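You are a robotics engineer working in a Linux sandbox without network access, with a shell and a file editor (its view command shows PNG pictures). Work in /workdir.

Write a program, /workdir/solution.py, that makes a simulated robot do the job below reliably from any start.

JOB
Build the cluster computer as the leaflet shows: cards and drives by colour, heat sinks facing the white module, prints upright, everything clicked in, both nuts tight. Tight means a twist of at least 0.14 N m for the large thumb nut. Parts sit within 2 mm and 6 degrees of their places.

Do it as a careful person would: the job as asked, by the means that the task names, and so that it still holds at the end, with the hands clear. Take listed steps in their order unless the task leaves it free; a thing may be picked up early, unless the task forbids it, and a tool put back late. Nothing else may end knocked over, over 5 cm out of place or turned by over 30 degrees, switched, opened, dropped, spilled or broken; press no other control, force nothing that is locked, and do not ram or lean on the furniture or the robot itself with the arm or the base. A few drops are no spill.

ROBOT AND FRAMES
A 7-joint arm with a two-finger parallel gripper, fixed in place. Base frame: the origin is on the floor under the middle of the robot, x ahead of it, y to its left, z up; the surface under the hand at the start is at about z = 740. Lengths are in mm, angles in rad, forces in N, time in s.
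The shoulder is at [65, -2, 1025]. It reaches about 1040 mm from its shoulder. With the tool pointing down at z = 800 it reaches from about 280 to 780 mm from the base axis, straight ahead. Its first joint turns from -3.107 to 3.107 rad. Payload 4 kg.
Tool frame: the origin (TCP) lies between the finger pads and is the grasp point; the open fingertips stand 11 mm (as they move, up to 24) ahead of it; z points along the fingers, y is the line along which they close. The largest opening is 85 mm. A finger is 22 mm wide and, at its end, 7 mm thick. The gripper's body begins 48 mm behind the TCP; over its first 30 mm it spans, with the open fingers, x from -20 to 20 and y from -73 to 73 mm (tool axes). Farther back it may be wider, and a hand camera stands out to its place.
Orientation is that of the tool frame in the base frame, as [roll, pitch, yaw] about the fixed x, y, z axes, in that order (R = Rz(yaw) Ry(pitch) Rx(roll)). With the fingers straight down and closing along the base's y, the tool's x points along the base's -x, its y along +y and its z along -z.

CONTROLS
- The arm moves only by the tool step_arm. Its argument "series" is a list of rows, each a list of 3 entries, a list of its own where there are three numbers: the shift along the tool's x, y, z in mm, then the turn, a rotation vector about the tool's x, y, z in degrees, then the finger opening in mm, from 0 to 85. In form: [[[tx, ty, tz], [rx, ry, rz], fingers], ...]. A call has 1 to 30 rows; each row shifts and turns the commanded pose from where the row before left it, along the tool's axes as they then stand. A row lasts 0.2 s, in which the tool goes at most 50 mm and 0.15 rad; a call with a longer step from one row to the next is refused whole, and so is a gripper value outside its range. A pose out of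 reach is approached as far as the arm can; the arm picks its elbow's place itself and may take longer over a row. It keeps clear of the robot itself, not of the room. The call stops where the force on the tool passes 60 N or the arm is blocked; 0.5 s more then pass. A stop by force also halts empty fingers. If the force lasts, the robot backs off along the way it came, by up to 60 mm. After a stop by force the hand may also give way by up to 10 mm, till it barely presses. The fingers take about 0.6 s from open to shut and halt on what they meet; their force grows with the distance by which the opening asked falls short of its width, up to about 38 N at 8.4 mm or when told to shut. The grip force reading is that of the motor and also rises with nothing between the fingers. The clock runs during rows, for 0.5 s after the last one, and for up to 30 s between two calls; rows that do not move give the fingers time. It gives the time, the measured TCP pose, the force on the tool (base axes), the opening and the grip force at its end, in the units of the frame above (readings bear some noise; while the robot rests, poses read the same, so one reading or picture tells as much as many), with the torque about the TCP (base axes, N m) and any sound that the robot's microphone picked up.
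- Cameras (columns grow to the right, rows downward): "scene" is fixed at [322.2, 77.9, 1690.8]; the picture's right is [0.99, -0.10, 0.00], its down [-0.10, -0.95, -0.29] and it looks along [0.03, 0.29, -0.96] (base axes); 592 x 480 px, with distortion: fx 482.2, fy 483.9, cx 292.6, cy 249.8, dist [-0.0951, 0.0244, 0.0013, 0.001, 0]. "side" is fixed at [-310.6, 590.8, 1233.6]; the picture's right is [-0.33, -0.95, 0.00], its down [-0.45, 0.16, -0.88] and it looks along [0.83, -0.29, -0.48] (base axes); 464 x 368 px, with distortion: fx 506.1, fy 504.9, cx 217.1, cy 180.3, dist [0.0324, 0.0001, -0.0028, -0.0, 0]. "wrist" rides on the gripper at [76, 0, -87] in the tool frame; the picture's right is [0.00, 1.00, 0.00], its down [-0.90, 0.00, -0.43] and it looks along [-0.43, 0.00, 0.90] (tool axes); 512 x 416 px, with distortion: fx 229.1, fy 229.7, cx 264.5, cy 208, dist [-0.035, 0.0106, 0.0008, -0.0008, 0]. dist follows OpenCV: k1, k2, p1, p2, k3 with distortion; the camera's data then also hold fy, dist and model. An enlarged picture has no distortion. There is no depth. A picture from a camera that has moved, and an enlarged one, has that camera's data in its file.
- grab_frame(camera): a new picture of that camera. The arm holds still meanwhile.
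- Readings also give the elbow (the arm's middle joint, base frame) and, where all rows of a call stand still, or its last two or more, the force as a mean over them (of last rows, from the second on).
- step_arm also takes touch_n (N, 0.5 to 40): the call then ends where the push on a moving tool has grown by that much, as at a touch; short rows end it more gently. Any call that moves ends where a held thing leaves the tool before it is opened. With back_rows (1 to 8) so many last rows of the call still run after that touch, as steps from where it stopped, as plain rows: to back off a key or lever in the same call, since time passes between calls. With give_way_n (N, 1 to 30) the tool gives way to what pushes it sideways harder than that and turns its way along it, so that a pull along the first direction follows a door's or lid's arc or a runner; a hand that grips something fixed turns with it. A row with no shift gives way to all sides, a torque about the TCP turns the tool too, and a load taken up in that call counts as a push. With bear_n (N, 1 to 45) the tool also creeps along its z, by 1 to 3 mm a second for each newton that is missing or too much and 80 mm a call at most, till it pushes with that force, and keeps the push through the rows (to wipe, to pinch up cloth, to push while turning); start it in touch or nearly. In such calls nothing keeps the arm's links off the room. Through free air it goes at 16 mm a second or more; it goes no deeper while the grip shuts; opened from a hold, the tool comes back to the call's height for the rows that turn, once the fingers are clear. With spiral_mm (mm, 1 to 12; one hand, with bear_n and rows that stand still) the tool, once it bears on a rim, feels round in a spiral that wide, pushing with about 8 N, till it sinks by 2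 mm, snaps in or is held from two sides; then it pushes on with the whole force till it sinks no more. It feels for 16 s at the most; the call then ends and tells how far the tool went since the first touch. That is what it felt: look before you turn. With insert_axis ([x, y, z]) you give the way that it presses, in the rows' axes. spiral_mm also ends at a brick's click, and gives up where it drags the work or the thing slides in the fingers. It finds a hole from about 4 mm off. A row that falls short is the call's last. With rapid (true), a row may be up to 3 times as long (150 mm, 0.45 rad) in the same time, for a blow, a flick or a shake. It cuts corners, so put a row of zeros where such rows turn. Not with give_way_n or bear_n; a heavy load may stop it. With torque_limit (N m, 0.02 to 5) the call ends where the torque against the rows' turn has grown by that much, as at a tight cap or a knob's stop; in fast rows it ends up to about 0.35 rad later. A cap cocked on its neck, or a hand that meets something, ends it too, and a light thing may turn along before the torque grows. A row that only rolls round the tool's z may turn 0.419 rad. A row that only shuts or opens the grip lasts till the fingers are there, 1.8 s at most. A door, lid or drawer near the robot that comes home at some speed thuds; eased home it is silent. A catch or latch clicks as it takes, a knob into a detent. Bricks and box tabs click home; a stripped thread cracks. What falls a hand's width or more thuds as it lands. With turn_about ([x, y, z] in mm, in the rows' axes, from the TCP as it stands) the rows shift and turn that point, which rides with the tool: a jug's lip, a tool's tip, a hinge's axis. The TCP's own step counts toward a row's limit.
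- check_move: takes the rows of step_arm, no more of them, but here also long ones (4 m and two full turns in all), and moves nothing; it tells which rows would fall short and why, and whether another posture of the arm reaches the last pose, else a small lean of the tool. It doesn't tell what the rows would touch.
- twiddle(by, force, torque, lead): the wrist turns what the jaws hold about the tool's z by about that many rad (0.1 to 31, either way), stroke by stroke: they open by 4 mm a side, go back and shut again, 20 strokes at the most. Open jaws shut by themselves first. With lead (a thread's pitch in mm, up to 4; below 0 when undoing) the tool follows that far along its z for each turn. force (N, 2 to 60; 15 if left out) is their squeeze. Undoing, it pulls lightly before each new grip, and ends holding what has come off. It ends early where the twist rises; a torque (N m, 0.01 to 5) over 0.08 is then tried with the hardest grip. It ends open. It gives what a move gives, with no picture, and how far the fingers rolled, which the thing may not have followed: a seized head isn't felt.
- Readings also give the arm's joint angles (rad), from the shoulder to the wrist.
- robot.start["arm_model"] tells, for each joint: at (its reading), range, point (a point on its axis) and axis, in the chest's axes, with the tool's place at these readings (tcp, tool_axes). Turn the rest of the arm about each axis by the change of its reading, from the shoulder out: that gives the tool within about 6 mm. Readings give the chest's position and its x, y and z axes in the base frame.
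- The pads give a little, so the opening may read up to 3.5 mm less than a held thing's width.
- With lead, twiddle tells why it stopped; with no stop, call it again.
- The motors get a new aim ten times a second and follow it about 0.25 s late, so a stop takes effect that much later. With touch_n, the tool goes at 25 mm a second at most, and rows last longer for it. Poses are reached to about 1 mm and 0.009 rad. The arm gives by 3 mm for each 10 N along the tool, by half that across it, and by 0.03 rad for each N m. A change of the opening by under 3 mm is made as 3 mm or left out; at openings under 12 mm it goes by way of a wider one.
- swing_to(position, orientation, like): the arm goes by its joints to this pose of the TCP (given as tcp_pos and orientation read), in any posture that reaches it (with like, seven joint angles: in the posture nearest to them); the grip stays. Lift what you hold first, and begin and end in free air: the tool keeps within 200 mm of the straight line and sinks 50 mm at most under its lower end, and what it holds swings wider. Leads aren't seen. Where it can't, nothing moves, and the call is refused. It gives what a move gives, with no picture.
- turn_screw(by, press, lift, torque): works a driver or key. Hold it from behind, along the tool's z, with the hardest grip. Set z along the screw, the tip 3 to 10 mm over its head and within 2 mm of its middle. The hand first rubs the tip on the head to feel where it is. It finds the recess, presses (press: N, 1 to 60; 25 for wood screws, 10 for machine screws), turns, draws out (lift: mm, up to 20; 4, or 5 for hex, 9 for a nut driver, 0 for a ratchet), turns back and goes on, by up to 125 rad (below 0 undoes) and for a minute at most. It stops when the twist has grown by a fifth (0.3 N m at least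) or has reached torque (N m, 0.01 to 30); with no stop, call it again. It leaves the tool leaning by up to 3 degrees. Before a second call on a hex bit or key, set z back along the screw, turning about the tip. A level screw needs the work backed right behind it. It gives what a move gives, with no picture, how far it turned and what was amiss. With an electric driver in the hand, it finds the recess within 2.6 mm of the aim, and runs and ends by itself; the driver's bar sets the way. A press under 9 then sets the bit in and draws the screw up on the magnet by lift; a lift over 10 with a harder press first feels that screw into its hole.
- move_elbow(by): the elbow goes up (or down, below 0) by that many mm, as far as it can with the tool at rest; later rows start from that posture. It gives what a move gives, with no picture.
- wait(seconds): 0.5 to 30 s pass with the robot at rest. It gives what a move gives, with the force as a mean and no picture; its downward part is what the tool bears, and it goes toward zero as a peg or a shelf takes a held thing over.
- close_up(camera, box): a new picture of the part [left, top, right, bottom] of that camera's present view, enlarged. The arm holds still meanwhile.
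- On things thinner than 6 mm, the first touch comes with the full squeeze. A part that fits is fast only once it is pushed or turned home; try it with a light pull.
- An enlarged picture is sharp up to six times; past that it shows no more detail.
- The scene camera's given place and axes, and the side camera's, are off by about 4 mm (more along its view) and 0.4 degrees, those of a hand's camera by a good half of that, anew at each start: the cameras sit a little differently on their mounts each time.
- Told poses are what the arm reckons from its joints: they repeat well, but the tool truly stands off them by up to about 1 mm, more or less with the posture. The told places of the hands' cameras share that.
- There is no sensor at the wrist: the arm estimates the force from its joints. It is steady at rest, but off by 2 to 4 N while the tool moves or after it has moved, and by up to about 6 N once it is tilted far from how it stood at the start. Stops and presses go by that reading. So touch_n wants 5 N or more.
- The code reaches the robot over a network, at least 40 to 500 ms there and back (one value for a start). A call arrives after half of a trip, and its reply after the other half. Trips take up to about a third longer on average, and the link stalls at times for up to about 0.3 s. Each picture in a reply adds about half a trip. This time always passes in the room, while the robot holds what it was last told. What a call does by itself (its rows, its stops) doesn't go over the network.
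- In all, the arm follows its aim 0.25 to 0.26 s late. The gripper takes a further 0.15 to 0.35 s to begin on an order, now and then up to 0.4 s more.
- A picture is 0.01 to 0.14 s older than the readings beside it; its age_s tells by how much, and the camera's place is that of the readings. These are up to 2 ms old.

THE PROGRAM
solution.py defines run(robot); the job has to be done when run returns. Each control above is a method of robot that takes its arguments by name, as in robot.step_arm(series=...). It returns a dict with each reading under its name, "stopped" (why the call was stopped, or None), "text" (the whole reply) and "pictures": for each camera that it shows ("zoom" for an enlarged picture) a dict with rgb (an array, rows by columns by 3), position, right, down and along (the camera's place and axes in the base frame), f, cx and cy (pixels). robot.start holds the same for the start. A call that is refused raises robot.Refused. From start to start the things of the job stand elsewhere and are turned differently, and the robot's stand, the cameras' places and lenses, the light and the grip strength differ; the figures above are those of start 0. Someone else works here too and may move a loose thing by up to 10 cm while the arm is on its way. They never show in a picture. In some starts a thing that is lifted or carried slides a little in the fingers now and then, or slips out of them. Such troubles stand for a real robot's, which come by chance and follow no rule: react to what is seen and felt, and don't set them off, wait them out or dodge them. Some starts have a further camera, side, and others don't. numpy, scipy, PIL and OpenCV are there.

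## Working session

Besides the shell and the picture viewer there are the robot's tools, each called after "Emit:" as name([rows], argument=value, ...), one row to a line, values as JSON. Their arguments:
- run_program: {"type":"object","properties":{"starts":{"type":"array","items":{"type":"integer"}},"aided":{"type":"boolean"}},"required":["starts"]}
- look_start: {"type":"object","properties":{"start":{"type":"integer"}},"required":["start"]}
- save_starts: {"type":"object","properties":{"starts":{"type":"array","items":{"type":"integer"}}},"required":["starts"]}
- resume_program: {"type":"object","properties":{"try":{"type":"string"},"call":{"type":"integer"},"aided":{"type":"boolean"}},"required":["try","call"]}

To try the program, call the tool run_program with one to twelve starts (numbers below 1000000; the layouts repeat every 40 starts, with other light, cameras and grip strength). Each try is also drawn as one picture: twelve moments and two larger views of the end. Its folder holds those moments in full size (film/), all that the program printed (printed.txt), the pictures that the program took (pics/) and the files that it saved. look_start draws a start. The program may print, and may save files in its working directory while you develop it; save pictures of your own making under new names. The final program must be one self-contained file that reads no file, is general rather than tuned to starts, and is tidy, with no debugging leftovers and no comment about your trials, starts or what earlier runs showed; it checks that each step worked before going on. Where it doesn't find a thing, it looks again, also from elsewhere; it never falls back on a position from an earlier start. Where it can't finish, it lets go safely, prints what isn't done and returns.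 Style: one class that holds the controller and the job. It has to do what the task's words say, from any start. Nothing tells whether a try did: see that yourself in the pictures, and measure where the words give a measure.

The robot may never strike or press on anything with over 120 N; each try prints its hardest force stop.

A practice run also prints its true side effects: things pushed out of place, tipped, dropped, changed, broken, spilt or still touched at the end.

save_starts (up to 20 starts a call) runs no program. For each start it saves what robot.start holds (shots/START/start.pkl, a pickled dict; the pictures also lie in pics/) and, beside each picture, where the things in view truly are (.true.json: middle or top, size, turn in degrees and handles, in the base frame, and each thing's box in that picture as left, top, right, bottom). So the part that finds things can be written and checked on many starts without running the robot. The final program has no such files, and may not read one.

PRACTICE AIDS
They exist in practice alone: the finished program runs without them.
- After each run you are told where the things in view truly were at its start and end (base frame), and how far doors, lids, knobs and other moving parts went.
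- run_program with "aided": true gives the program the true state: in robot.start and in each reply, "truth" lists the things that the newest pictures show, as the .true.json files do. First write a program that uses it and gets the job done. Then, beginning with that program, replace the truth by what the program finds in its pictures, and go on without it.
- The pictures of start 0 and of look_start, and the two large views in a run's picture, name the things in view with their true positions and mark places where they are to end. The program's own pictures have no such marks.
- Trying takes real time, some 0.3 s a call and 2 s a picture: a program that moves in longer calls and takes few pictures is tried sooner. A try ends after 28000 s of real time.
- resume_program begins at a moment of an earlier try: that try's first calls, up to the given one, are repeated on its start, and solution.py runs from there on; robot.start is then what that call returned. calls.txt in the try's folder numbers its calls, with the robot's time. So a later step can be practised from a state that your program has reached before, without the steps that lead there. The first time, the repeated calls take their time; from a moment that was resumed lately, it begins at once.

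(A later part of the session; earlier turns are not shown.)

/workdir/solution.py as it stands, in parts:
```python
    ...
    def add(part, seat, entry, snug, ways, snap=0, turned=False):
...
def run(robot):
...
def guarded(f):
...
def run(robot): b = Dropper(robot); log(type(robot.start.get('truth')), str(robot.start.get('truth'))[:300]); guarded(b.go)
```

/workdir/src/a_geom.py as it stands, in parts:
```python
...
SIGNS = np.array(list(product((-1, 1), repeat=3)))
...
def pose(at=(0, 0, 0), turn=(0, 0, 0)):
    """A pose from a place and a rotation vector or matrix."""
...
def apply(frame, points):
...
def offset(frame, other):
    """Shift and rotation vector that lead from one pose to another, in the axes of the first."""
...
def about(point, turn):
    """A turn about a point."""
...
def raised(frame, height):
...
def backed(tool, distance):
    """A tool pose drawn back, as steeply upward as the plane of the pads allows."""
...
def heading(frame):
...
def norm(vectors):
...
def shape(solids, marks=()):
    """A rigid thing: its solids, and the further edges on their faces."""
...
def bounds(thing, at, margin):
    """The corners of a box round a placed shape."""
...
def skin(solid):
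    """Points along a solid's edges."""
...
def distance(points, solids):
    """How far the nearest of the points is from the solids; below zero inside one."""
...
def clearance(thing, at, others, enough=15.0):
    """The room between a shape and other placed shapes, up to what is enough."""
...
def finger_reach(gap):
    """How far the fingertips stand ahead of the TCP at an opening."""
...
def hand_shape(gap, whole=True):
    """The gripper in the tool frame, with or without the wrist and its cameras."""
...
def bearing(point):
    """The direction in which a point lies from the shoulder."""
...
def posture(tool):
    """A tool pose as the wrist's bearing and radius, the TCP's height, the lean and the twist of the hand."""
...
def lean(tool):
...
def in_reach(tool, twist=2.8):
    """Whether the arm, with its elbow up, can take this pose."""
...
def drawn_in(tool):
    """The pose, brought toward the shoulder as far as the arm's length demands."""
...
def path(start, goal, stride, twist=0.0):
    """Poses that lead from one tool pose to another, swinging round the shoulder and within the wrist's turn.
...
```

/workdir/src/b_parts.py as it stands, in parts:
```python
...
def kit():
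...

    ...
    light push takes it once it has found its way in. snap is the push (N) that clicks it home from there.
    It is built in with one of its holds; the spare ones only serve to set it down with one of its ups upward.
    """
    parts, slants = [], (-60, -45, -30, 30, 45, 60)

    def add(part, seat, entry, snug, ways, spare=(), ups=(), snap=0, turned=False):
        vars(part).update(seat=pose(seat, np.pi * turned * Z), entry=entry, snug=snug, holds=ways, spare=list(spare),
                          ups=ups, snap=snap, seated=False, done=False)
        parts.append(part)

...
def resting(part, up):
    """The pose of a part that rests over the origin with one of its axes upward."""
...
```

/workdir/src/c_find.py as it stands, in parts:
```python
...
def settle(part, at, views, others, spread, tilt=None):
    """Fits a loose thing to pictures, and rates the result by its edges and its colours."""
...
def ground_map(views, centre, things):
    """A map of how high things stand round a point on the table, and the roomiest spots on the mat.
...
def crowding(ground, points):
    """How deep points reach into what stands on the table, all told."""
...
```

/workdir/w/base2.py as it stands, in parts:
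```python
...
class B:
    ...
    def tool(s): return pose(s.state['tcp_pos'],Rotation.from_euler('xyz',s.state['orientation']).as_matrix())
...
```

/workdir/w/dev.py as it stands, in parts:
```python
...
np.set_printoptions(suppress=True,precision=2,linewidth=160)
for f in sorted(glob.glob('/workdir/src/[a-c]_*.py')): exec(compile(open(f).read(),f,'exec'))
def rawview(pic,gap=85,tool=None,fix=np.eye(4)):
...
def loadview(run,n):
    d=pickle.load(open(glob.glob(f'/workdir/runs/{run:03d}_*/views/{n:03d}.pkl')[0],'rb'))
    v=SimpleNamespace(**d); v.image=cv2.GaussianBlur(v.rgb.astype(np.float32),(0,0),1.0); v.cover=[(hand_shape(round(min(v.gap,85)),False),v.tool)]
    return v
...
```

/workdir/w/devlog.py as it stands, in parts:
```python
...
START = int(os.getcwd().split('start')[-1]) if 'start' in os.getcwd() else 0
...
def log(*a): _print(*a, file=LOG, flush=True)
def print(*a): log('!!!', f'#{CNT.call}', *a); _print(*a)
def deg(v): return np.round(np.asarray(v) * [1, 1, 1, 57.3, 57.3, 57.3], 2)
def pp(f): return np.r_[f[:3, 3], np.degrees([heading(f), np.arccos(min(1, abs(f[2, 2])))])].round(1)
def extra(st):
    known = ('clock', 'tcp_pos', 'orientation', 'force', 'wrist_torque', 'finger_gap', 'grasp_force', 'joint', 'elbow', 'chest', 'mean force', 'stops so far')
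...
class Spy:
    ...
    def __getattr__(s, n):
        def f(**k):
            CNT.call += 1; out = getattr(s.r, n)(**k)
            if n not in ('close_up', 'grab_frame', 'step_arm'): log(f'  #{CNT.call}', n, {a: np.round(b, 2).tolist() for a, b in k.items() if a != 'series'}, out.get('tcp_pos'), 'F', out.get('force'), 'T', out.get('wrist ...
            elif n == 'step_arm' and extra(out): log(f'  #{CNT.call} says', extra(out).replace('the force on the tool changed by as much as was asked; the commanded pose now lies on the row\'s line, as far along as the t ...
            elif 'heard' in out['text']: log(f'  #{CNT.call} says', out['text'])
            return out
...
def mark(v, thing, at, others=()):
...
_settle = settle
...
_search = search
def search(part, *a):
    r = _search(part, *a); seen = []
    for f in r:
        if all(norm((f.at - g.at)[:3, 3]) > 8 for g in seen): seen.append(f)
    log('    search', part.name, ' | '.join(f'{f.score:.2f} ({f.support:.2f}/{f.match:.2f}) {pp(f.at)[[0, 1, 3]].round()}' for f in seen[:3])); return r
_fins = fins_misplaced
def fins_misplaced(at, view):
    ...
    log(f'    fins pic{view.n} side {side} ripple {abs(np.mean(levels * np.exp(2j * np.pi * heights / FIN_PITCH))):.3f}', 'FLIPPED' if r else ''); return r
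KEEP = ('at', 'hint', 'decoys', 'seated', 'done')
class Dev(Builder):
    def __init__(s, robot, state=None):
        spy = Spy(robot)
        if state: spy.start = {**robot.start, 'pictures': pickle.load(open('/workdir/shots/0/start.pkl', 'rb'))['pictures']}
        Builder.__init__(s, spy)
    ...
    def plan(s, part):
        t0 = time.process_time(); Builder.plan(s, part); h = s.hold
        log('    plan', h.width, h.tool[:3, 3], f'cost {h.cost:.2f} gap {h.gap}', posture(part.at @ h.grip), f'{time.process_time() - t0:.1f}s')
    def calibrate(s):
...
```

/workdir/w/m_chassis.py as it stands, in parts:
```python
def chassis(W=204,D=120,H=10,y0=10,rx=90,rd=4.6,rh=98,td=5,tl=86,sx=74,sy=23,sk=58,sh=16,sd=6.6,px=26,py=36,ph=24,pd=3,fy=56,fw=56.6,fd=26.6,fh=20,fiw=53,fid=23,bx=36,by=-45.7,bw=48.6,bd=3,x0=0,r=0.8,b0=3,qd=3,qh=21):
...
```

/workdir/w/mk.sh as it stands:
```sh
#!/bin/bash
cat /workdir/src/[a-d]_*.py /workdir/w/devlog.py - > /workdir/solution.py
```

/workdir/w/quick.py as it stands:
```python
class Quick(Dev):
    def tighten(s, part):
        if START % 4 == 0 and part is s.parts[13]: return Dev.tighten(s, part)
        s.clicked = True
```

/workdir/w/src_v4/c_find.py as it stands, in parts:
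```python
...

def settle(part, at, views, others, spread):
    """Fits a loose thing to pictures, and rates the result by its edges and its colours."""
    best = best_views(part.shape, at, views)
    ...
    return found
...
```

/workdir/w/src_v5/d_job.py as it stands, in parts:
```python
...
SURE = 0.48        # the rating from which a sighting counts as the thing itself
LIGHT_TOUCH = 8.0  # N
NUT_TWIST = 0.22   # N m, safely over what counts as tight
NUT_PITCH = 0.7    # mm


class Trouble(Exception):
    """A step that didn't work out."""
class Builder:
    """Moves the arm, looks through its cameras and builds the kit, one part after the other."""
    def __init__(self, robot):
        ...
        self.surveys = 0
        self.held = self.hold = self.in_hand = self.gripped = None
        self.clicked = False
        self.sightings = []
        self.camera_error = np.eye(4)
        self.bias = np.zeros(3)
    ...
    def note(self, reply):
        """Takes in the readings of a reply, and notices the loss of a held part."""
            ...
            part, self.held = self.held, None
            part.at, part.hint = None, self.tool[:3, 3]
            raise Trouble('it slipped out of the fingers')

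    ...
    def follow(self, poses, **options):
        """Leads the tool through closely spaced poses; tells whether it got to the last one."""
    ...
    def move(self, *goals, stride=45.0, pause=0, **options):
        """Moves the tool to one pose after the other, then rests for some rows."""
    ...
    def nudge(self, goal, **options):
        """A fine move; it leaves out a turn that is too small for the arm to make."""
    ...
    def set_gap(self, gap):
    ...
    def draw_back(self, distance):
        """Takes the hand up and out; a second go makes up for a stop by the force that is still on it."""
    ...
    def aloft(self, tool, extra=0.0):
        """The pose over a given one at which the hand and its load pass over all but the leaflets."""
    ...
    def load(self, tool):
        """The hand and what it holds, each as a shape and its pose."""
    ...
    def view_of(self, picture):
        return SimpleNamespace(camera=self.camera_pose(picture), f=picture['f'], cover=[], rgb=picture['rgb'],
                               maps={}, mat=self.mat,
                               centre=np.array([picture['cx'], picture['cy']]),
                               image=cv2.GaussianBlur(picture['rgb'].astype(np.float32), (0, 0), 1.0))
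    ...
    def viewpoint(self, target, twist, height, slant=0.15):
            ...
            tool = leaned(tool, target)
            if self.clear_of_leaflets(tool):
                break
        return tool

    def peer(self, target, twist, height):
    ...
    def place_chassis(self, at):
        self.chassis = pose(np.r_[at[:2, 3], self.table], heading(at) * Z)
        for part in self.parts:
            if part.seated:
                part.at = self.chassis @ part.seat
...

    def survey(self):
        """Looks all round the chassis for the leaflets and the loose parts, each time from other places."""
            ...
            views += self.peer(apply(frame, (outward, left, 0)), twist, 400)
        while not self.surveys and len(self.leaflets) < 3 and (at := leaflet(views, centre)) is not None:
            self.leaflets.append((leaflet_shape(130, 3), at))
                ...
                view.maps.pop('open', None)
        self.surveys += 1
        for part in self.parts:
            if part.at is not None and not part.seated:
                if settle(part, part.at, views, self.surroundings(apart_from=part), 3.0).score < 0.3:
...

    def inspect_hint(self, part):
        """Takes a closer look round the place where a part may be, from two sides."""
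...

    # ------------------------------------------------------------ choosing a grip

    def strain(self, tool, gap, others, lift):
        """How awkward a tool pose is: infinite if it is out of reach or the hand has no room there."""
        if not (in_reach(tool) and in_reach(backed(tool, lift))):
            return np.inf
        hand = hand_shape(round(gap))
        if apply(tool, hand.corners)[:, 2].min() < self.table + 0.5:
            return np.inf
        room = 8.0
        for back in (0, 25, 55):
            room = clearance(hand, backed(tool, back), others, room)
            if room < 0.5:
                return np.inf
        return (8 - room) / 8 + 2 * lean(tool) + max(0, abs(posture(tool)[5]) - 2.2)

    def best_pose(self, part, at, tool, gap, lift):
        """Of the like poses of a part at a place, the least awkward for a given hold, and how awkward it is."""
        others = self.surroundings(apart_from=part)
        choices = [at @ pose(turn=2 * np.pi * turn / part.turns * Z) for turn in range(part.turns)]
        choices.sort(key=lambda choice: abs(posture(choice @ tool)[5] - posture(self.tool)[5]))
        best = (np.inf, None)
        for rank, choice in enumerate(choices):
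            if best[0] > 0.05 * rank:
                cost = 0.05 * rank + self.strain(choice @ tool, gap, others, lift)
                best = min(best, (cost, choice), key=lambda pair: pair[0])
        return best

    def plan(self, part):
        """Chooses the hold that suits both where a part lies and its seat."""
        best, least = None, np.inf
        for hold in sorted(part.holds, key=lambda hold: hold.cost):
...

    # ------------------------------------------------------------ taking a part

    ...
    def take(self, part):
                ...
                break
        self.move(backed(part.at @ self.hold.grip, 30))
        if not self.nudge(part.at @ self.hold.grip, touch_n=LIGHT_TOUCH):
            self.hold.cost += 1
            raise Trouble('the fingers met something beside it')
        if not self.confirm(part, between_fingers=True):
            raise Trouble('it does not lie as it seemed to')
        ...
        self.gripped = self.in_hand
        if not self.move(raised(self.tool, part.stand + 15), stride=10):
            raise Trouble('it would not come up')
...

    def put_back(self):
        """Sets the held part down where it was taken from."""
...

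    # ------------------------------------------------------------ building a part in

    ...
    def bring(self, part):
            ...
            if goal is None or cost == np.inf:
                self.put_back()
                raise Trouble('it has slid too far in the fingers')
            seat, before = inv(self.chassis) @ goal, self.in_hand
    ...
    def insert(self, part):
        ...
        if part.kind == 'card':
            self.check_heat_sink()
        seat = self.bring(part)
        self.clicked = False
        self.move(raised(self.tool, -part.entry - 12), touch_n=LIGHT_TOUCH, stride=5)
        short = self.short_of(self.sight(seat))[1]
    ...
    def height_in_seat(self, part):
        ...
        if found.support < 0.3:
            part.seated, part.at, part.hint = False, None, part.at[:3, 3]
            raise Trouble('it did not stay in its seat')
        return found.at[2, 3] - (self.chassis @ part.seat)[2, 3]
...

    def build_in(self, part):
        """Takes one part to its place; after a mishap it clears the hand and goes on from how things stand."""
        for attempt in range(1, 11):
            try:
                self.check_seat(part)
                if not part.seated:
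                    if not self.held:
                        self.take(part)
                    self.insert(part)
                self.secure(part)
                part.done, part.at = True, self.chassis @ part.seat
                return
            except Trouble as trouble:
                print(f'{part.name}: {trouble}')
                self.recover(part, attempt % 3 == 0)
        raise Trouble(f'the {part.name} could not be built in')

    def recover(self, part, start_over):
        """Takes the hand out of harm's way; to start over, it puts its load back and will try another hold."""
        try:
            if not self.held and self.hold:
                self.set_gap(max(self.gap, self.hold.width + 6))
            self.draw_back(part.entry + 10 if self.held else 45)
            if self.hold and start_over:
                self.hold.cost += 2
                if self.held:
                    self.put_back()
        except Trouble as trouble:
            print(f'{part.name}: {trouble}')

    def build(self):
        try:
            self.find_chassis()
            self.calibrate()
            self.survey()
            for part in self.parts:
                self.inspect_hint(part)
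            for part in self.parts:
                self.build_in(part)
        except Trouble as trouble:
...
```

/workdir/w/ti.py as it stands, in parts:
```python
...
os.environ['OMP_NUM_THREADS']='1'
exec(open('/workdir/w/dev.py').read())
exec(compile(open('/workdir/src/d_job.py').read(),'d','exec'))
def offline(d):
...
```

```bash
cd /workdir; cat > w/ed.py <<'EOF'
A,B,C,D=['/workdir/src/'+x for x in ('a_geom.py','b_parts.py','c_find.py','d_job.py')]
def sub(f, old, new):
    s=open(f).read(); assert s.count(old)==1, (s.count(old), old[:70]); open(f,'w').write(s.replace(old,new))
def between(f, a, b, new):
    s=open(f).read(); i=s.index(a); j=s.index(b,i+1); open(f,'w').write(s[:i]+new+s[j:])
EOF
cd w; python3 - <<'EOF'
from ed import *
sub(D,'''NUT_PITCH = 0.7    # mm
''','''NUT_PITCH = 0.7    # mm
REGRIP = 3.0       # what setting a part down, or turning it in the fingers, counts against an awkward grip
''')
sub(D,'''        self.held = self.hold = self.in_hand = self.gripped = None
''','''        self.held = self.hold = self.in_hand = self.gripped = None
        self.stage = self.ground = None
        self.snags = []
''')
sub(D,'''            part.at, part.hint = None, self.tool[:3, 3]
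            raise''','''            part.at, part.hint, part.upset, part.decoys = None, self.tool[:3, 3], True, []
            raise''')
sub(D,'''        return SimpleNamespace(camera=self.camera_pose(picture), f=picture['f'], cover=[], rgb=picture['rgb'],
                               maps={}, mat=self.mat,
''','''        return SimpleNamespace(camera=self.camera_pose(picture), f=picture['f'], cover=[], rgb=picture['rgb'],
                               maps={}, mat=self.mat, range=picture['position'][2] - self.table,
''')
sub(D,'''            if self.clear_of_leaflets(tool):
                break
        return tool
''','''            if all(clearance(body, at, self.surroundings()) > 10 for body, at in self.load(tool)):
                break
        return tool
''')
between(D,'    def survey(self):','        while not self.surveys','''    def look_about(self):
        """Pictures from all round the chassis, each time from other places."""
        centre = self.chassis[:3, 3]
        frame = pose(centre, (bearing(centre) + 0.35 * (self.surveys % 3)) * Z)
        self.surveys += 1
        places = ((-100, 160, 0), (70, 220, 0.6), (230, 150, 0), (230, -130, 0), (60, -170, -0.6), (-100, -130, 0))
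        return [view for outward, left, twist in places for view in self.peer(apply(frame, (outward, left, 0)), twist, 400)]

    def survey(self):
        """Looks for the leaflets and the loose parts."""
        centre, views = self.chassis[:3, 3], self.look_about()
''')
sub(D,"while not self.surveys and len","while self.surveys == 1 and len")
sub(D,'''        self.surveys += 1
        for part in self.parts:
            if part.at is not None and not''','''        for part in self.parts:
            if part.at is not None and not''')
between(D,'    def inspect_hint(self, part):','    # ------------------------------------------------------------ choosing a grip','''    def examine(self, part, guess):
        """Looks closely, from three sides, at a part that may lie in any way; gives the best rated pose or None."""
        middle, views = apply(guess, part.shape.middle), []
        for twist in (-2.0, 0.0, 2.0):
            self.travel(self.viewpoint(middle, twist, 230, 0.45))
            views.append(self.look(middle + SIGNS * (part.shape.radius + 8)))
        places = search_fallen(part, views, np.r_[middle[:2], self.table], part.shape.radius + 20,
                               self.surroundings(apart_from=part), [guess])
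        return places[0] if places and places[0].score > SURE else None

    def track_down(self, part, views, centre, radius):
        """Examines the places where pictures seem to show a fallen part, and gives it the best of them."""
        tried, results = [], []
        for found in search_fallen(part, views, centre, radius, self.surroundings(apart_from=part)):
            middle = apply(found.at, part.shape.middle)
            if found.score > 0.2 and len(tried) < 4 and all(norm(middle - other) > 30 for other in tried):
                tried.append(middle)
                results += filter(None, [self.examine(part, found.at)])
                if results and results[-1].score > 0.68:
                    break
        if results:
            part.at = max(results, key=lambda found: found.score).at

    def inspect_hint(self, part):
        """Takes a closer look round the place where a part may be."""
        if part.at is None and part.hint is not None:
            spot, part.hint = np.r_[part.hint[:2], self.table], None
            views = []
            for twist in (-1.7, 0.0, 1.7) if part.upset else (-1.0, 1.0):
                self.travel(self.viewpoint(spot, twist, 310, 0.35))
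                views += self.look_round(0.7)
            if part.upset:
                self.track_down(part, views, spot, 220)
            else:
                self.identify([part], views, spot, 180)

    def hunt(self, part):
        """Looks for a part until its place is known: first where it may be, then all over the mat."""
        hint = part.hint
        self.inspect_hint(part)
        if part.at is None and not part.upset:
            self.survey()
            self.inspect_hint(part)
            if part.at is None:
                part.hint, part.upset, part.decoys = hint, True, []
                self.inspect_hint(part)
        if part.at is None:
            self.track_down(part, self.look_about(), self.chassis[:3, 3], 420)
        if part.at is None:
            part.hint, part.upset, part.decoys = hint, False, []
            raise Trouble('it is nowhere to be seen')

''')
between(D,'    def strain(self, tool','    def best_pose','''    def strain(self, tool, gap, others, lift):
        """How awkward a tool pose is: infinite if it is out of reach or the hand has no room there."""
        hand = hand_shape(round(gap))
        if (hand.corners @ tool[2, :3]).min() + tool[2, 3] < self.table + 0.5:
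            return np.inf
        if not (in_reach(tool) and in_reach(backed(tool, lift))):
            return np.inf
        room = 8.0
        for back in (0, 25, 55) if others else ():
            room = clearance(hand, backed(tool, back), others, room)
            if room < 0.5:
                return np.inf
        snags = sum(1 + 1.5 * (snag[:3, 2] @ tool[:3, 2] > 0.95) for snag in self.snags
                    if norm(apply(snag, 20 * Z) - apply(tool, 20 * Z)) < 12 and abs(snag[:3, 1] @ tool[:3, 1]) > 0.97)
        return (8 - room) / 8 + 2 * lean(tool) + max(0, abs(posture(tool)[5]) - 2.2) + snags

    def strain_on_mat(self, tool, gap, others=()):
        """Like strain, with regard to all that the map of the table shows under the back of the hand."""
        cost = self.strain(tool, gap, others, 30)
        if cost < np.inf:
            points = hand_shape(round(gap)).skin[::4]
            cost += crowding(self.ground, apply(tool, points[points[:, 2] < -10])) / 100
        return cost

    def strain_at_seat(self, part, tool):
        """How awkward it is to build a part in with the hand at a given pose on it."""
        return self.best_pose(part, self.chassis @ part.seat, tool, self.hold.width + 6, part.entry + 10)[0]

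''')
between(D,'    def strain_at_seat','    def best_pose','')
between(D,'    def plan(self, part):','    # ------------------------------------------------------------ taking a part','''    def strain_at_seat(self, part, tool, width):
        return self.best_pose(part, self.chassis @ part.seat, tool, width + 6, part.entry + 10)[0]

    def plan(self, part):
        """Chooses the hold that suits both where a part is and its seat, or else the first step of a detour."""
        best, least, self.stage = None, np.inf, None
        for hold in sorted(part.holds, key=lambda hold: hold.cost):
            if hold.cost < least and part.at[2, 2] > 0.8:
                cost, source = self.best_pose(part, part.at, hold.grip, hold.gap, 30)
                if hold.cost + cost < least:
                    cost += self.strain_at_seat(part, hold.tool, hold.width)
                    if hold.cost + cost < least:
                        best, least = (hold, source), hold.cost + cost
        if best:
            self.hold, part.at = best
        elif not (part.upset and self.plan_detour(part)):
            part.at, part.hint, part.upset = None, part.at[:3, 3], True
            raise Trouble('the hand has no room to take it')

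    def plan_detour(self, part):
        """Finds the easiest chain of grips and of stages on the mat that leads to a part's seat; tells if there is one."""
        others = self.surroundings(apart_from=part)
        if self.ground is None:
            self.ground = ground_map(self.look_about(), self.chassis[:3, 3], others)
        final = [hold for hold in part.holds if not hold.rolled]
        ways, finish = [], []
        for number, hold in enumerate(final + part.spare):
            if distance(apply(inv(hold.tool), part.shape.skin), hand_shape(hold.width + 1).solids) > 0.2:
                cost = self.strain_at_seat(part, hold.tool, hold.width) if number < len(final) else np.inf
                ways.append(hold)
                finish.append(min(cost, REGRIP) if part.pivots and number < len(final) else cost)
        stages = [pose(spot, bearing(spot) * Z + yaw * Z) @ resting(part, up)
                  for spot in self.ground.spots for up in part.ups for yaw in np.arange(8) * np.pi / 4]
        steps = np.array([[hold.cost + self.strain_on_mat(stage @ hold.tool, hold.gap) for hold in ways] for stage in stages])
        steps = steps.reshape(-1, len(ways))
        steps += np.array([crowding(self.ground, apply(stage, part.shape.skin[::4])) / 100 for stage in stages])[:, None]
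        worth = finish
        for _ in range(4):
            onward = steps + (steps + worth).min(1, keepdims=True) + REGRIP
            worth = np.minimum(finish, onward.min(0, initial=np.inf))
        least = np.inf
        for k in np.argsort(worth):
            hold = ways[k]
            if hold.cost + worth[k] + self.strain(part.at @ hold.grip, hold.gap, (), 30) < least:
                cost = hold.cost + worth[k] + self.strain_on_mat(part.at @ hold.grip, hold.gap, others)
                stage = None if worth[k] == finish[k] else stages[onward[:, k].argmin()]
                if cost < least and (stage is None or self.strain(stage @ hold.tool, hold.gap, others, 30) < np.inf):
                    least, self.hold, self.stage = cost, hold, stage
        return least < np.inf

''')
sub(D,'''        self.move(backed(part.at @ self.hold.grip, 30))
        if not self.nudge(part.at @ self.hold.grip, touch_n=LIGHT_TOUCH):
            self.hold.cost += 1
            raise Trouble('the fingers met something beside it')
''','''        if not part.upset:
            self.move(backed(part.at @ self.hold.grip, 30))
        if not self.nudge(part.at @ self.hold.grip, touch_n=LIGHT_TOUCH):
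            if self.tool[2, 3] - (part.at @ self.hold.grip)[2, 3] > 1.5:
                self.snags.append(part.at @ self.hold.grip)
                raise Trouble('the fingers met something beside it')
''')
sub(D,'''        if not self.move(raised(self.tool, part.stand + 15), stride=10):''','''        way_out = part.at[:3, 2] if part.at[2, 2] > 0.8 and part.kind != 'backplane' else Z
        if not self.move(pose((part.stand + 15) * way_out) @ self.tool, stride=10):''')
between(D,'    def put_back(self):','    # ------------------------------------------------------------ building a part in','''    def lower_to(self, at):
        """Brings the held part to a pose in which it rests on something, until it touches."""
        part = self.held
        self.travel(drawn_in(raised(at @ inv(self.in_hand), part.stand + 25)))
        self.feel(self.look(bounds(part.shape, self.tool @ self.in_hand, 8)), ())
        if self.nudge(raised(at @ inv(self.in_hand), part.stand + 5), touch_n=LIGHT_TOUCH):
            self.move(raised(self.tool, -part.stand - 15), touch_n=LIGHT_TOUCH, stride=3)

    def set_down(self, at):
        """Leaves the held part at a pose in which it rests."""
        part = self.held
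        self.lower_to(at)
        part.at, self.stage = self.tool @ self.in_hand, None
        self.let_go()
        if part.upset:
            found = self.examine(part, part.at)
            part.at, part.hint = found and found.at, part.at[:3, 3]

    def straighten(self):
        """Stands the held part on the mat and swings the hand up over it, so that the pads turn on its sides."""
        part, hand = self.held, inv(self.in_hand)
        if self.ground is None:
            self.ground = ground_map(self.look_about(), self.chassis[:3, 3], self.surroundings())
        body = part.shape.solids[0]
        side = body.centre + body.half * [(x, 0, z) for x in np.linspace(-0.7, 0.7, 7) for z in np.linspace(-1, 1, 21)]
        aside, _, ahead = apply(self.in_hand, side).T
        pivot = np.average(side, 0, 1e-6 + (abs(aside) < 10) * (ahead < finger_reach(self.hold.width)))
        swing = np.arctan2(hand[0, 2], -hand[2, 2]) * Y
        others = self.surroundings()
        self.lower_to(min((pose(spot, yaw * Z) for spot in self.ground.spots for yaw in np.arange(12) * np.pi / 6),
                          key=lambda at: sum(self.strain_on_mat(at @ about(pivot, share * swing) @ hand, self.hold.width, others)
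                                             for share in (0, 1))))
        at, hand = self.tool @ self.in_hand, inv(self.in_hand)
        self.follow([raised(at, -1 - 2.5 * share) @ about(pivot, share * swing) @ hand for share in np.linspace(0, 1, 14)])
        self.gripped = self.in_hand = inv(self.tool) @ at
        self.move(raised(self.tool, 25))
        self.feel(self.look(bounds(part.shape, self.tool @ self.in_hand, 15)), ())

''')
sub(D,'''                self.put_back()
                raise Trouble('it has slid''','''                self.set_down(part.at)
                raise Trouble('it has slid''')
sub(D,'''            self.check_heat_sink()
        seat =''','''            self.check_heat_sink()
        if part.pivots and self.in_hand[2, 2] > -0.95 and self.strain_at_seat(part, inv(self.in_hand), self.hold.width) > REGRIP:
            self.straighten()
        seat =''')
between(D,'    def build_in(self, part):','    def build(self):','''    def build_in(self, part):
        """Takes one part to its place; after a mishap it clears the hand and goes on from how things stand."""
        self.ground, self.snags, mishaps = None, [], 0
        for _ in range(18):
            try:
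                self.check_seat(part)
                if not part.seated:
                    if not self.held:
                        self.take(part)
                    if self.stage is not None:
                        self.set_down(self.stage)
                        continue
                    self.insert(part)
                self.secure(part)
                part.done, part.at = True, self.chassis @ part.seat
                return
            except Trouble as trouble:
                print(f'{part.name}: {trouble}')
                mishaps += 1
                self.recover(part, mishaps % 3 == 0)
        raise Trouble(f'the {part.name} could not be built in')

    def recover(self, part, start_over):
        """Takes the hand out of harm's way; to start over, it puts its load back and will try another hold."""
        try:
            if not self.held and self.hold:
                self.set_gap(max(self.gap, self.hold.width + 6))
            self.draw_back(part.entry + 10 if self.held else 45)
            if self.hold and start_over and not part.seated:
                self.hold.cost += 2
                part.upset = True
                if self.held:
                    self.set_down(part.at)
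                elif part.at is not None:
                    part.at, part.hint = None, part.at[:3, 3]
        except Trouble as trouble:
            print(f'{part.name}: {trouble}')

''')
sub(D,'''                self.put_back()
            self.move(self.aloft(self.tool, 80))''','''                self.set_down(self.held.at)
            self.move(self.aloft(self.tool, 80))''')
sub(D,"part.seated, part.at, part.hint = False, None, part.at[:3, 3]\n","part.seated, part.at, part.hint, part.upset = False, None, part.at[:3, 3], True\n")
sub(B,"ups=ups, snap=snap, seated=False, done=False)","ups=ups, pivots=part.kind in ('card', 'drive'), snap=snap, seated=False, done=False)")
sub(B,"with one of its ups upward.\n","with one of its ups upward.\n    A part that pivots cannot stand by itself, but can be turned in the fingers.\n")
# dev tools
L='/workdir/w/devlog.py'
sub(L,'''def settle(part, at, views, others, spread):
    r = _settle(part, at, views, others, spread)''','''def settle(part, at, views, others, *a):
    r = _settle(part, at, views, others, *a)''')
sub(L,"def pp(f): return np.r_[f[:3, 3], np.degrees([heading(f), np.arccos(min(1, abs(f[2, 2])))])].round(1)","def pp(f): return np.r_[f[:3, 3], np.degrees([heading(f), np.arccos(min(1, abs(f[2, 2])))])].round(1)\ndef pq(part, f): return f'{apply(f, part.shape.middle).round(0)} up {f[2, :3].round(2)}'")
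sub(L,"    r = _search(part, *a); seen = []\n","    r = _search(part, *a); seen = []\n    if sys._getframe(1).f_code.co_name == 'search_fallen': return r\n")
sub(L,"_fins = fins_misplaced",'''_fallen = search_fallen
FALLEN = []
def search_fallen(part, views, centre, radius, others, starts=()):
    t0 = time.process_time(); r = _fallen(part, views, centre, radius, others, starts); seen = []
    for f in r:
        if all(norm(apply(f.at, part.shape.corners) - apply(g.at, part.shape.corners)).max() > (8 if starts else 60) for g in seen): seen.append(f)
    log(f'    fallen pics {views[0].n}-{views[-1].n} {time.process_time() - t0:.0f}s', ' | '.join(f'{f.score:.2f} ({f.support:.2f}/{f.match:.2f}) {pq(part, f.at)}' for f in seen[:3]), 'TRUE', true_of(part, centre))
    FALLEN.append(dict(name=part.name, views=[v.n for v in views], centre=centre, radius=radius, starts=list(starts), best=r[0].at if r else None, true=true_of(part, centre), parts=[p.at if p is not part else None for p in ME[0].parts])); pickle.dump(FALLEN, open('fallen.pkl', 'wb'))
    if r and starts:
        for v in views: mark(v, part.shape, r[0].at, others)
    return r
TRUTH = {}; ME = []
def true_of(part, centre):
    T = [t for k, (n, t) in TRUTH.items() if t['name'].split()[-1] == part.kind and (' ' not in part.name or t['name'].split()[0] == part.name.split()[0]) and CNT.call - n < 12]
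    return [(t['centre'], t['tilt'], t['yaw']) for t in sorted(T, key=lambda t: norm(np.array(t['centre']) - centre))]
_fins = fins_misplaced''')
sub(L,'''out = getattr(s.r, n)(**k)
''','''out = getattr(s.r, n)(**k)
            if n == 'close_up' and out.get('truth'):
                for t in out['truth']['things'] if isinstance(out['truth'], dict) else out['truth']: TRUTH[t['name'], tuple(t['centre'])] = (CNT.call, t)
''')
sub(L,"KEEP = ('at', 'hint', 'decoys', 'seated', 'done')","KEEP = ('at', 'hint', 'decoys', 'seated', 'done', 'upset')")
sub(L,"        spy = Spy(robot)\n","        spy = Spy(robot); ME.append(s)\n")
sub(L,'''posture(part.at @ h.grip), f'{time.process_time() - t0:.1f}s')''','''posture(part.at @ h.grip), f'{time.process_time() - t0:.1f}s', 'along', h.tool[:3, 2], 'STAGE ' + pq(part, s.stage) + f' lean {np.degrees(lean(s.stage @ h.tool)):.0f}' if s.stage is not None else '')
    def straighten(s):
        log('    straighten from', s.in_hand[2, :3], inv(s.in_hand)[:3, 3]); Builder.straighten(s); log('    straightened to', s.in_hand[2, :3], inv(s.in_hand)[:3, 3])''')
sub('/workdir/w/dev.py',"v.cover=[(hand_shape(round(min(v.gap,85)),False),v.tool)]","v.cover=[(hand_shape(round(min(v.gap,85)),False),v.tool)]; v.range=v.camera[2,3]-740")
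open('/workdir/w/drop2.py','w').write('''
class Dropper(Quick):
    todo = ()
    def travel(s, goal):
        if s.held and not s.held.upset and [p is s.held for p in s.parts].index(True) in s.todo: s.drop(goal)
        Dev.travel(s, goal)
    def check_heat_sink(s):
        if not s.held.upset and [p is s.held for p in s.parts].index(True) in s.todo: s.drop(s.aloft(raised(s.chassis @ s.held.seat, 30) @ inv(s.in_hand)))
        Dev.check_heat_sink(s)
    def drop(s, goal):
        part = s.held; k = [p is part for p in s.parts].index(True); s.todo = [j for j in s.todo if j != k]
        rng = np.random.default_rng(START * 100 + k); way = [s.aloft(s.tool), s.aloft(goal)]
        poses = [s.tool] + path(s.tool, way[0], 45) + path(way[0], way[1], 45)
        row = int(rng.choice([0, 1, 1, 2, 2, 3, 3, 4, 5])); poses = poses[:row + 6]; log('DROP', part.name, 'row', row)
        steps = [offset(a, b) for a, b in zip(poses, poses[1:])]
        rows = [[st[:3].round(3).tolist(), np.degrees(st[3:]).round(3).tolist(), 0.0 if i < row else s.hold.width + 14.0] for i, st in enumerate(steps)]
        s.held = None; s.gap = s.hold.width + 14.0; s.note(s.robot.step_arm(series=rows))
        part.at, part.hint, part.upset, part.decoys = None, poses[min(row + 1, len(poses) - 1)][:3, 3], True, []
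        raise Trouble('DROPPED')
    def build_in(s, part):
        try: Dev.build_in(s, part)
        except Trouble as t:
            print('GIVING UP', t); raise
''')
EOF
cd /workdir; (cat w/quick.py w/drop2.py; echo '
def run(robot):
    b = Dropper(robot); b.todo = [[1, 6, 8, 10, 15, 17], [3, 7, 9, 11, 16, 18]][START % 2]; guarded(b.build)') | w/mk.sh; python3 -c "
import ast;ast.parse(open('solution.py').read())"; python3 -m pyflakes solution.py 2>&1 | head
```

```text
python3.13: No module named pyflakesTraceback (most recent call last):
  File "<stdin>", line 315, in <module>
  File "/workdir/w/ed.py", line 3, in sub
    s=open(f).read(); assert s.count(old)==1, (s.count(old), old[:70]); open(f,'w').write(s.replace(old,new))
                             ^^^^^^^^^^^^^^^
AssertionError: (2, 'v.cover=[(hand_shape(round(min(v.gap,85)),False),v.tool)]')
cat: w/drop2.py: No such file or directory
```

```bash
cd /workdir; sed -i 's/v.cover=\[(hand_shape(round(min(v.gap,85)),False),v.tool)\]/&; v.range=v.camera[2,3]-740/' w/dev.py; cat > w/drop2.py <<'EOF'
class Dropper(Quick):
    todo = ()
    def travel(s, goal):
        if s.held and not s.held.upset and [p is s.held for p in s.parts].index(True) in s.todo: s.drop(goal)
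        Dev.travel(s, goal)
    def check_heat_sink(s):
        if not s.held.upset and [p is s.held for p in s.parts].index(True) in s.todo: s.drop(s.aloft(raised(s.chassis @ s.held.seat, 30) @ inv(s.in_hand)))
        Dev.check_heat_sink(s)
    def drop(s, goal):
        part = s.held; k = [p is part for p in s.parts].index(True); s.todo = [j for j in s.todo if j != k]
        rng = np.random.default_rng(START * 100 + k); way = [s.aloft(s.tool), s.aloft(goal)]
        poses = [s.tool] + path(s.tool, way[0], 45) + path(way[0], way[1], 45)
        row = int(rng.choice([0, 1, 1, 2, 2, 3, 3, 4, 5])); poses = poses[:row + 6]; log('DROP', part.name, 'row', row)
        steps = [offset(a, b) for a, b in zip(poses, poses[1:])]
        rows = [[st[:3].round(3).tolist(), np.degrees(st[3:]).round(3).tolist(), 0.0 if i < row else s.hold.width + 14.0] for i, st in enumerate(steps)]
        s.held = None; s.gap = s.hold.width + 14.0; s.note(s.robot.step_arm(series=rows))
        part.at, part.hint, part.upset, part.decoys = None, poses[min(row + 1, len(poses) - 1)][:3, 3], True, []
        raise Trouble('DROPPED')
EOF
(cat w/quick.py w/drop2.py; echo '
def run(robot):
    b = Dropper(robot); b.todo = [[1, 6, 8, 10, 15, 17], [3, 7, 9, 11, 16, 18]][START % 2]; guarded(b.build)') | w/mk.sh; python3 -c "
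import ast;ast.parse(open('solution.py').read())"
cat > w/lint.py <<'EOF'
import ast,sys,builtins,re
src=open(sys.argv[1]).read(); t=ast.parse(src)
defined=set(dir(builtins))
for n in ast.walk(t):
    if isinstance(n,(ast.FunctionDef,ast.ClassDef)): defined.add(n.name)
    elif isinstance(n,ast.Name) and isinstance(n.ctx,ast.Store): defined.add(n.id)
    elif isinstance(n,ast.arg): defined.add(n.arg)
    elif isinstance(n,ast.alias): defined.add((n.asname or n.name).split('.')[0])
    elif isinstance(n,ast.ExceptHandler) and n.name: defined.add(n.name)
print('undefined',{n.id for n in ast.walk(t) if isinstance(n,ast.Name) and n.id not in defined})
fs=[n.name for n in ast.walk(t) if isinstance(n,ast.FunctionDef)]
print('unused',[f for f in fs if len(re.findall(r'\b'+f+r'\b',src))<2])
calls={n.func.attr for n in ast.walk(t) if isinstance(n,ast.Call) and isinstance(n.func,ast.Attribute) and isinstance(n.func.value,ast.Name) and n.func.value.id=='self'}
print('no method',calls-set(fs))
EOF
python3 w/lint.py solution.py
```

```text
undefined set()
unused ['__getattr__', 'carry_on']
no method set()
```

Emit:
run_program(starts=[40,15], aided=true)

```text
start 40: the program ran to its end; ended at 3482 s after 1352 calls; force stops 0; side effects: none; picture: runs/027_start40/film.png
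truly, at the start (base frame, mm): cluster chassis middle [410.0, 380.0, 789.0], turned -37.0 degrees; cream card guide middle [370.0, 590.0, 760.0], turned -34.0 degrees; cream card guide middle [417.0, 625.0, 760.0], turned -53.0 degrees; cooling fan middle [581.0, 449.0, 765.0], turned 153.0 degrees; silver pillar middle [480.0, 526.0, 785.0], turned -31.0 degrees; silver pillar middle [517.0, 504.0, 785.0], turned -31.0 degrees; black top plate middle [361.0, 217.0, 754.0], turned -39.0 degrees; green backplane middle [208.0, 372.0, 758.0], turned 160.0 degrees; orange power module middle [532.0, 217.0, 754.0], turned 60.0 degrees; white network module middle [518.0, 138.0, 754.0], turned 94.0 degrees; red compute card middle [268.0, 486.0, 782.0], turned -42.0 degrees; red flash drive middle [569.0, 284.0, 763.0], turned -42.0 degrees; yellow compute card middle [223.0, 527.0, 782.0], turned -42.0 degrees; yellow flash drive middle [617.0, 242.0, 763.0], turned -42.0 degrees; green compute card middle [290.0, 466.0, 782.0], turned -42.0 degrees; green flash drive middle [545.0, 306.0, 763.0], turned -42.0 degrees
truly, at the end (base frame, mm): cluster chassis middle [405.0, 371.0, 789.0], turned -40.0 degrees; cream card guide middle [421.0, 390.0, 770.0], turned -39.0 degrees; cream card guide middle [377.0, 336.0, 770.0], turned 140.0 degrees; cooling fan middle [434.0, 407.0, 774.0], turned 141.0 degrees; silver pillar middle [329.0, 422.0, 786.0], turned -17.0 degrees; silver pillar middle [468.0, 307.0, 786.0], turned -41.0 degrees; black top plate middle [366.0, 218.0, 754.0], turned -39.0 degrees; green backplane middle [399.0, 364.0, 761.0], turned -40.0 degrees; orange power module middle [348.0, 406.0, 774.0], turned -56.0 degrees; white network module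 middle [450.0, 321.0, 771.0], turned -40.0 degrees; red compute card middle [364.0, 398.0, 799.0], turned -39.0 degrees; red flash drive middle [569.0, 284.0, 763.0], turned -42.0 degrees; yellow compute card middle [392.0, 370.0, 798.0], turned -39.0 degrees; yellow flash drive middle [617.0, 242.0, 763.0], turned -42.0 degrees; green compute card middle [411.0, 355.0, 798.0], turned -39.0 degrees; green flash drive middle [545.0, 306.0, 763.0], turned -42.0 degrees
white module: DROPPED
orange module: it is not where it was seen
red card: DROPPED
red card: it is nowhere to be seen
red card: it is nowhere to be seen
red card: it is nowhere to be seen
red card: it is nowhere to be seen
green card: it is not where it was seen
pillar: DROPPED
pillar: it is not where it was seen
pillar: it would not go into its seat
pillar: it would not go into its seat
plate: it would not go into its seat
plate: it would not go into its seat
plate: it would not go into its seat
plate: it would not go into its seat
plate: it has slid too far in the fingers
plate: it would not go into its seat
plate: it would not go into its seat
plate: it would not go into its seat
plate: it would not go into its seat
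plate: it would not go into its seat
plate: it would not go into its seat
plate: it would not go into its seat
plate: it would not go into its seat
plate: it would not go into its seat
plate: it would not go into its seat
plate: it would not go into its seat
plate: it would not go into its seat
plate: it would not go into its seat
Stopping: the plate could not be built in.
Not built in: plate, nut, nut, red drive, yellow drive, green drive, blue drive.

start 15: the program ran to its end; ended at 5294 s after 1911 calls; force stops 0; side effects: none; picture: runs/027_start15/film.png
truly, at the start (base frame, mm): cluster chassis middle [473.0, 128.0, 789.0], turned -87.0 degrees; cream card guide middle [558.0, 277.0, 760.0], turned -11.0 degrees; cream card guide middle [579.0, 366.0, 760.0], turned 12.0 degrees; cooling fan middle [610.0, -36.0, 765.0], turned -165.0 degrees; silver pillar middle [582.0, 200.0, 785.0], turned -82.0 degrees; silver pillar middle [588.0, 156.0, 785.0], turned -82.0 degrees; black top plate middle [359.0, 68.0, 754.0], turned -87.0 degrees; green backplane middle [291.0, 327.0, 758.0], turned -51.0 degrees; orange power module middle [370.0, -72.0, 754.0], turned -17.0 degrees; white network module middle [458.0, -89.0, 754.0], turned 172.0 degrees; red compute card middle [443.0, 327.0, 782.0], turned -79.0 degrees; red flash drive middle [525.0, -64.0, 763.0], turned -87.0 degrees; yellow compute card middle [432.0, 386.0, 782.0], turned -79.0 degrees; yellow flash drive middle [529.0, -128.0, 763.0], turned -87.0 degrees; green compute card middle [449.0, 298.0, 782.0], turned -79.0 degrees; green flash drive middle [524.0, -32.0, 763.0], turned -87.0 degrees
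truly, at the end (base frame, mm): cluster chassis middle [473.0, 126.0, 789.0], turned -87.0 degrees; cream card guide middle [498.0, 127.0, 769.0], turned -88.0 degrees; cream card guide middle [427.0, 124.0, 769.0], turned 93.0 degrees; cooling fan middle [519.0, 129.0, 774.0], turned 93.0 degrees; silver pillar middle [582.0, 200.0, 785.0], turned -82.0 degrees; silver pillar middle [588.0, 156.0, 785.0], turned -82.0 degrees; black top plate middle [359.0, 68.0, 754.0], turned -87.0 degrees; green backplane middle [463.0, 126.0, 761.0], turned -87.0 degrees; orange power module middle [460.0, 193.0, 771.0], turned -87.0 degrees; white network module middle [465.0, 58.0, 772.0], turned -87.0 degrees; red compute card middle [461.0, 163.0, 798.0], turned -88.0 degrees; red flash drive middle [525.0, -64.0, 763.0], turned -87.0 degrees; yellow compute card middle [461.0, 324.0, 777.0], turned -79.0 degrees; yellow flash drive middle [529.0, -128.0, 763.0], turned -87.0 degrees; green compute card middle [450.0, 292.0, 783.0], turned -79.0 degrees; green flash drive middle [524.0, -32.0, 763.0], turned -87.0 degrees
guide: DROPPED
guide: it slipped out of the fingers
yellow card: DROPPED
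yellow card: it is nowhere to be seen
yellow card: it is nowhere to be seen
yellow card: it is nowhere to be seen
yellow card: it is nowhere to be seen
yellow card: it is nowhere to be seen
yellow card: it is nowhere to be seen
yellow card: it is nowhere to be seen
yellow card: it is nowhere to be seen
yellow card: it is not where it was seen
yellow card: it is nowhere to be seen
yellow card: it is nowhere to be seen
yellow card: it is nowhere to be seen
yellow card: it is nowhere to be seen
yellow card: it is nowhere to be seen
yellow card: it is nowhere to be seen
yellow card: it is nowhere to be seen
yellow card: it is nowhere to be seen
Stopping: the yellow card could not be built in.
Not built in: yellow card, green card, blue card, pillar, pillar, plate, nut, nut, red drive, yellow drive, green drive, blue drive.
```

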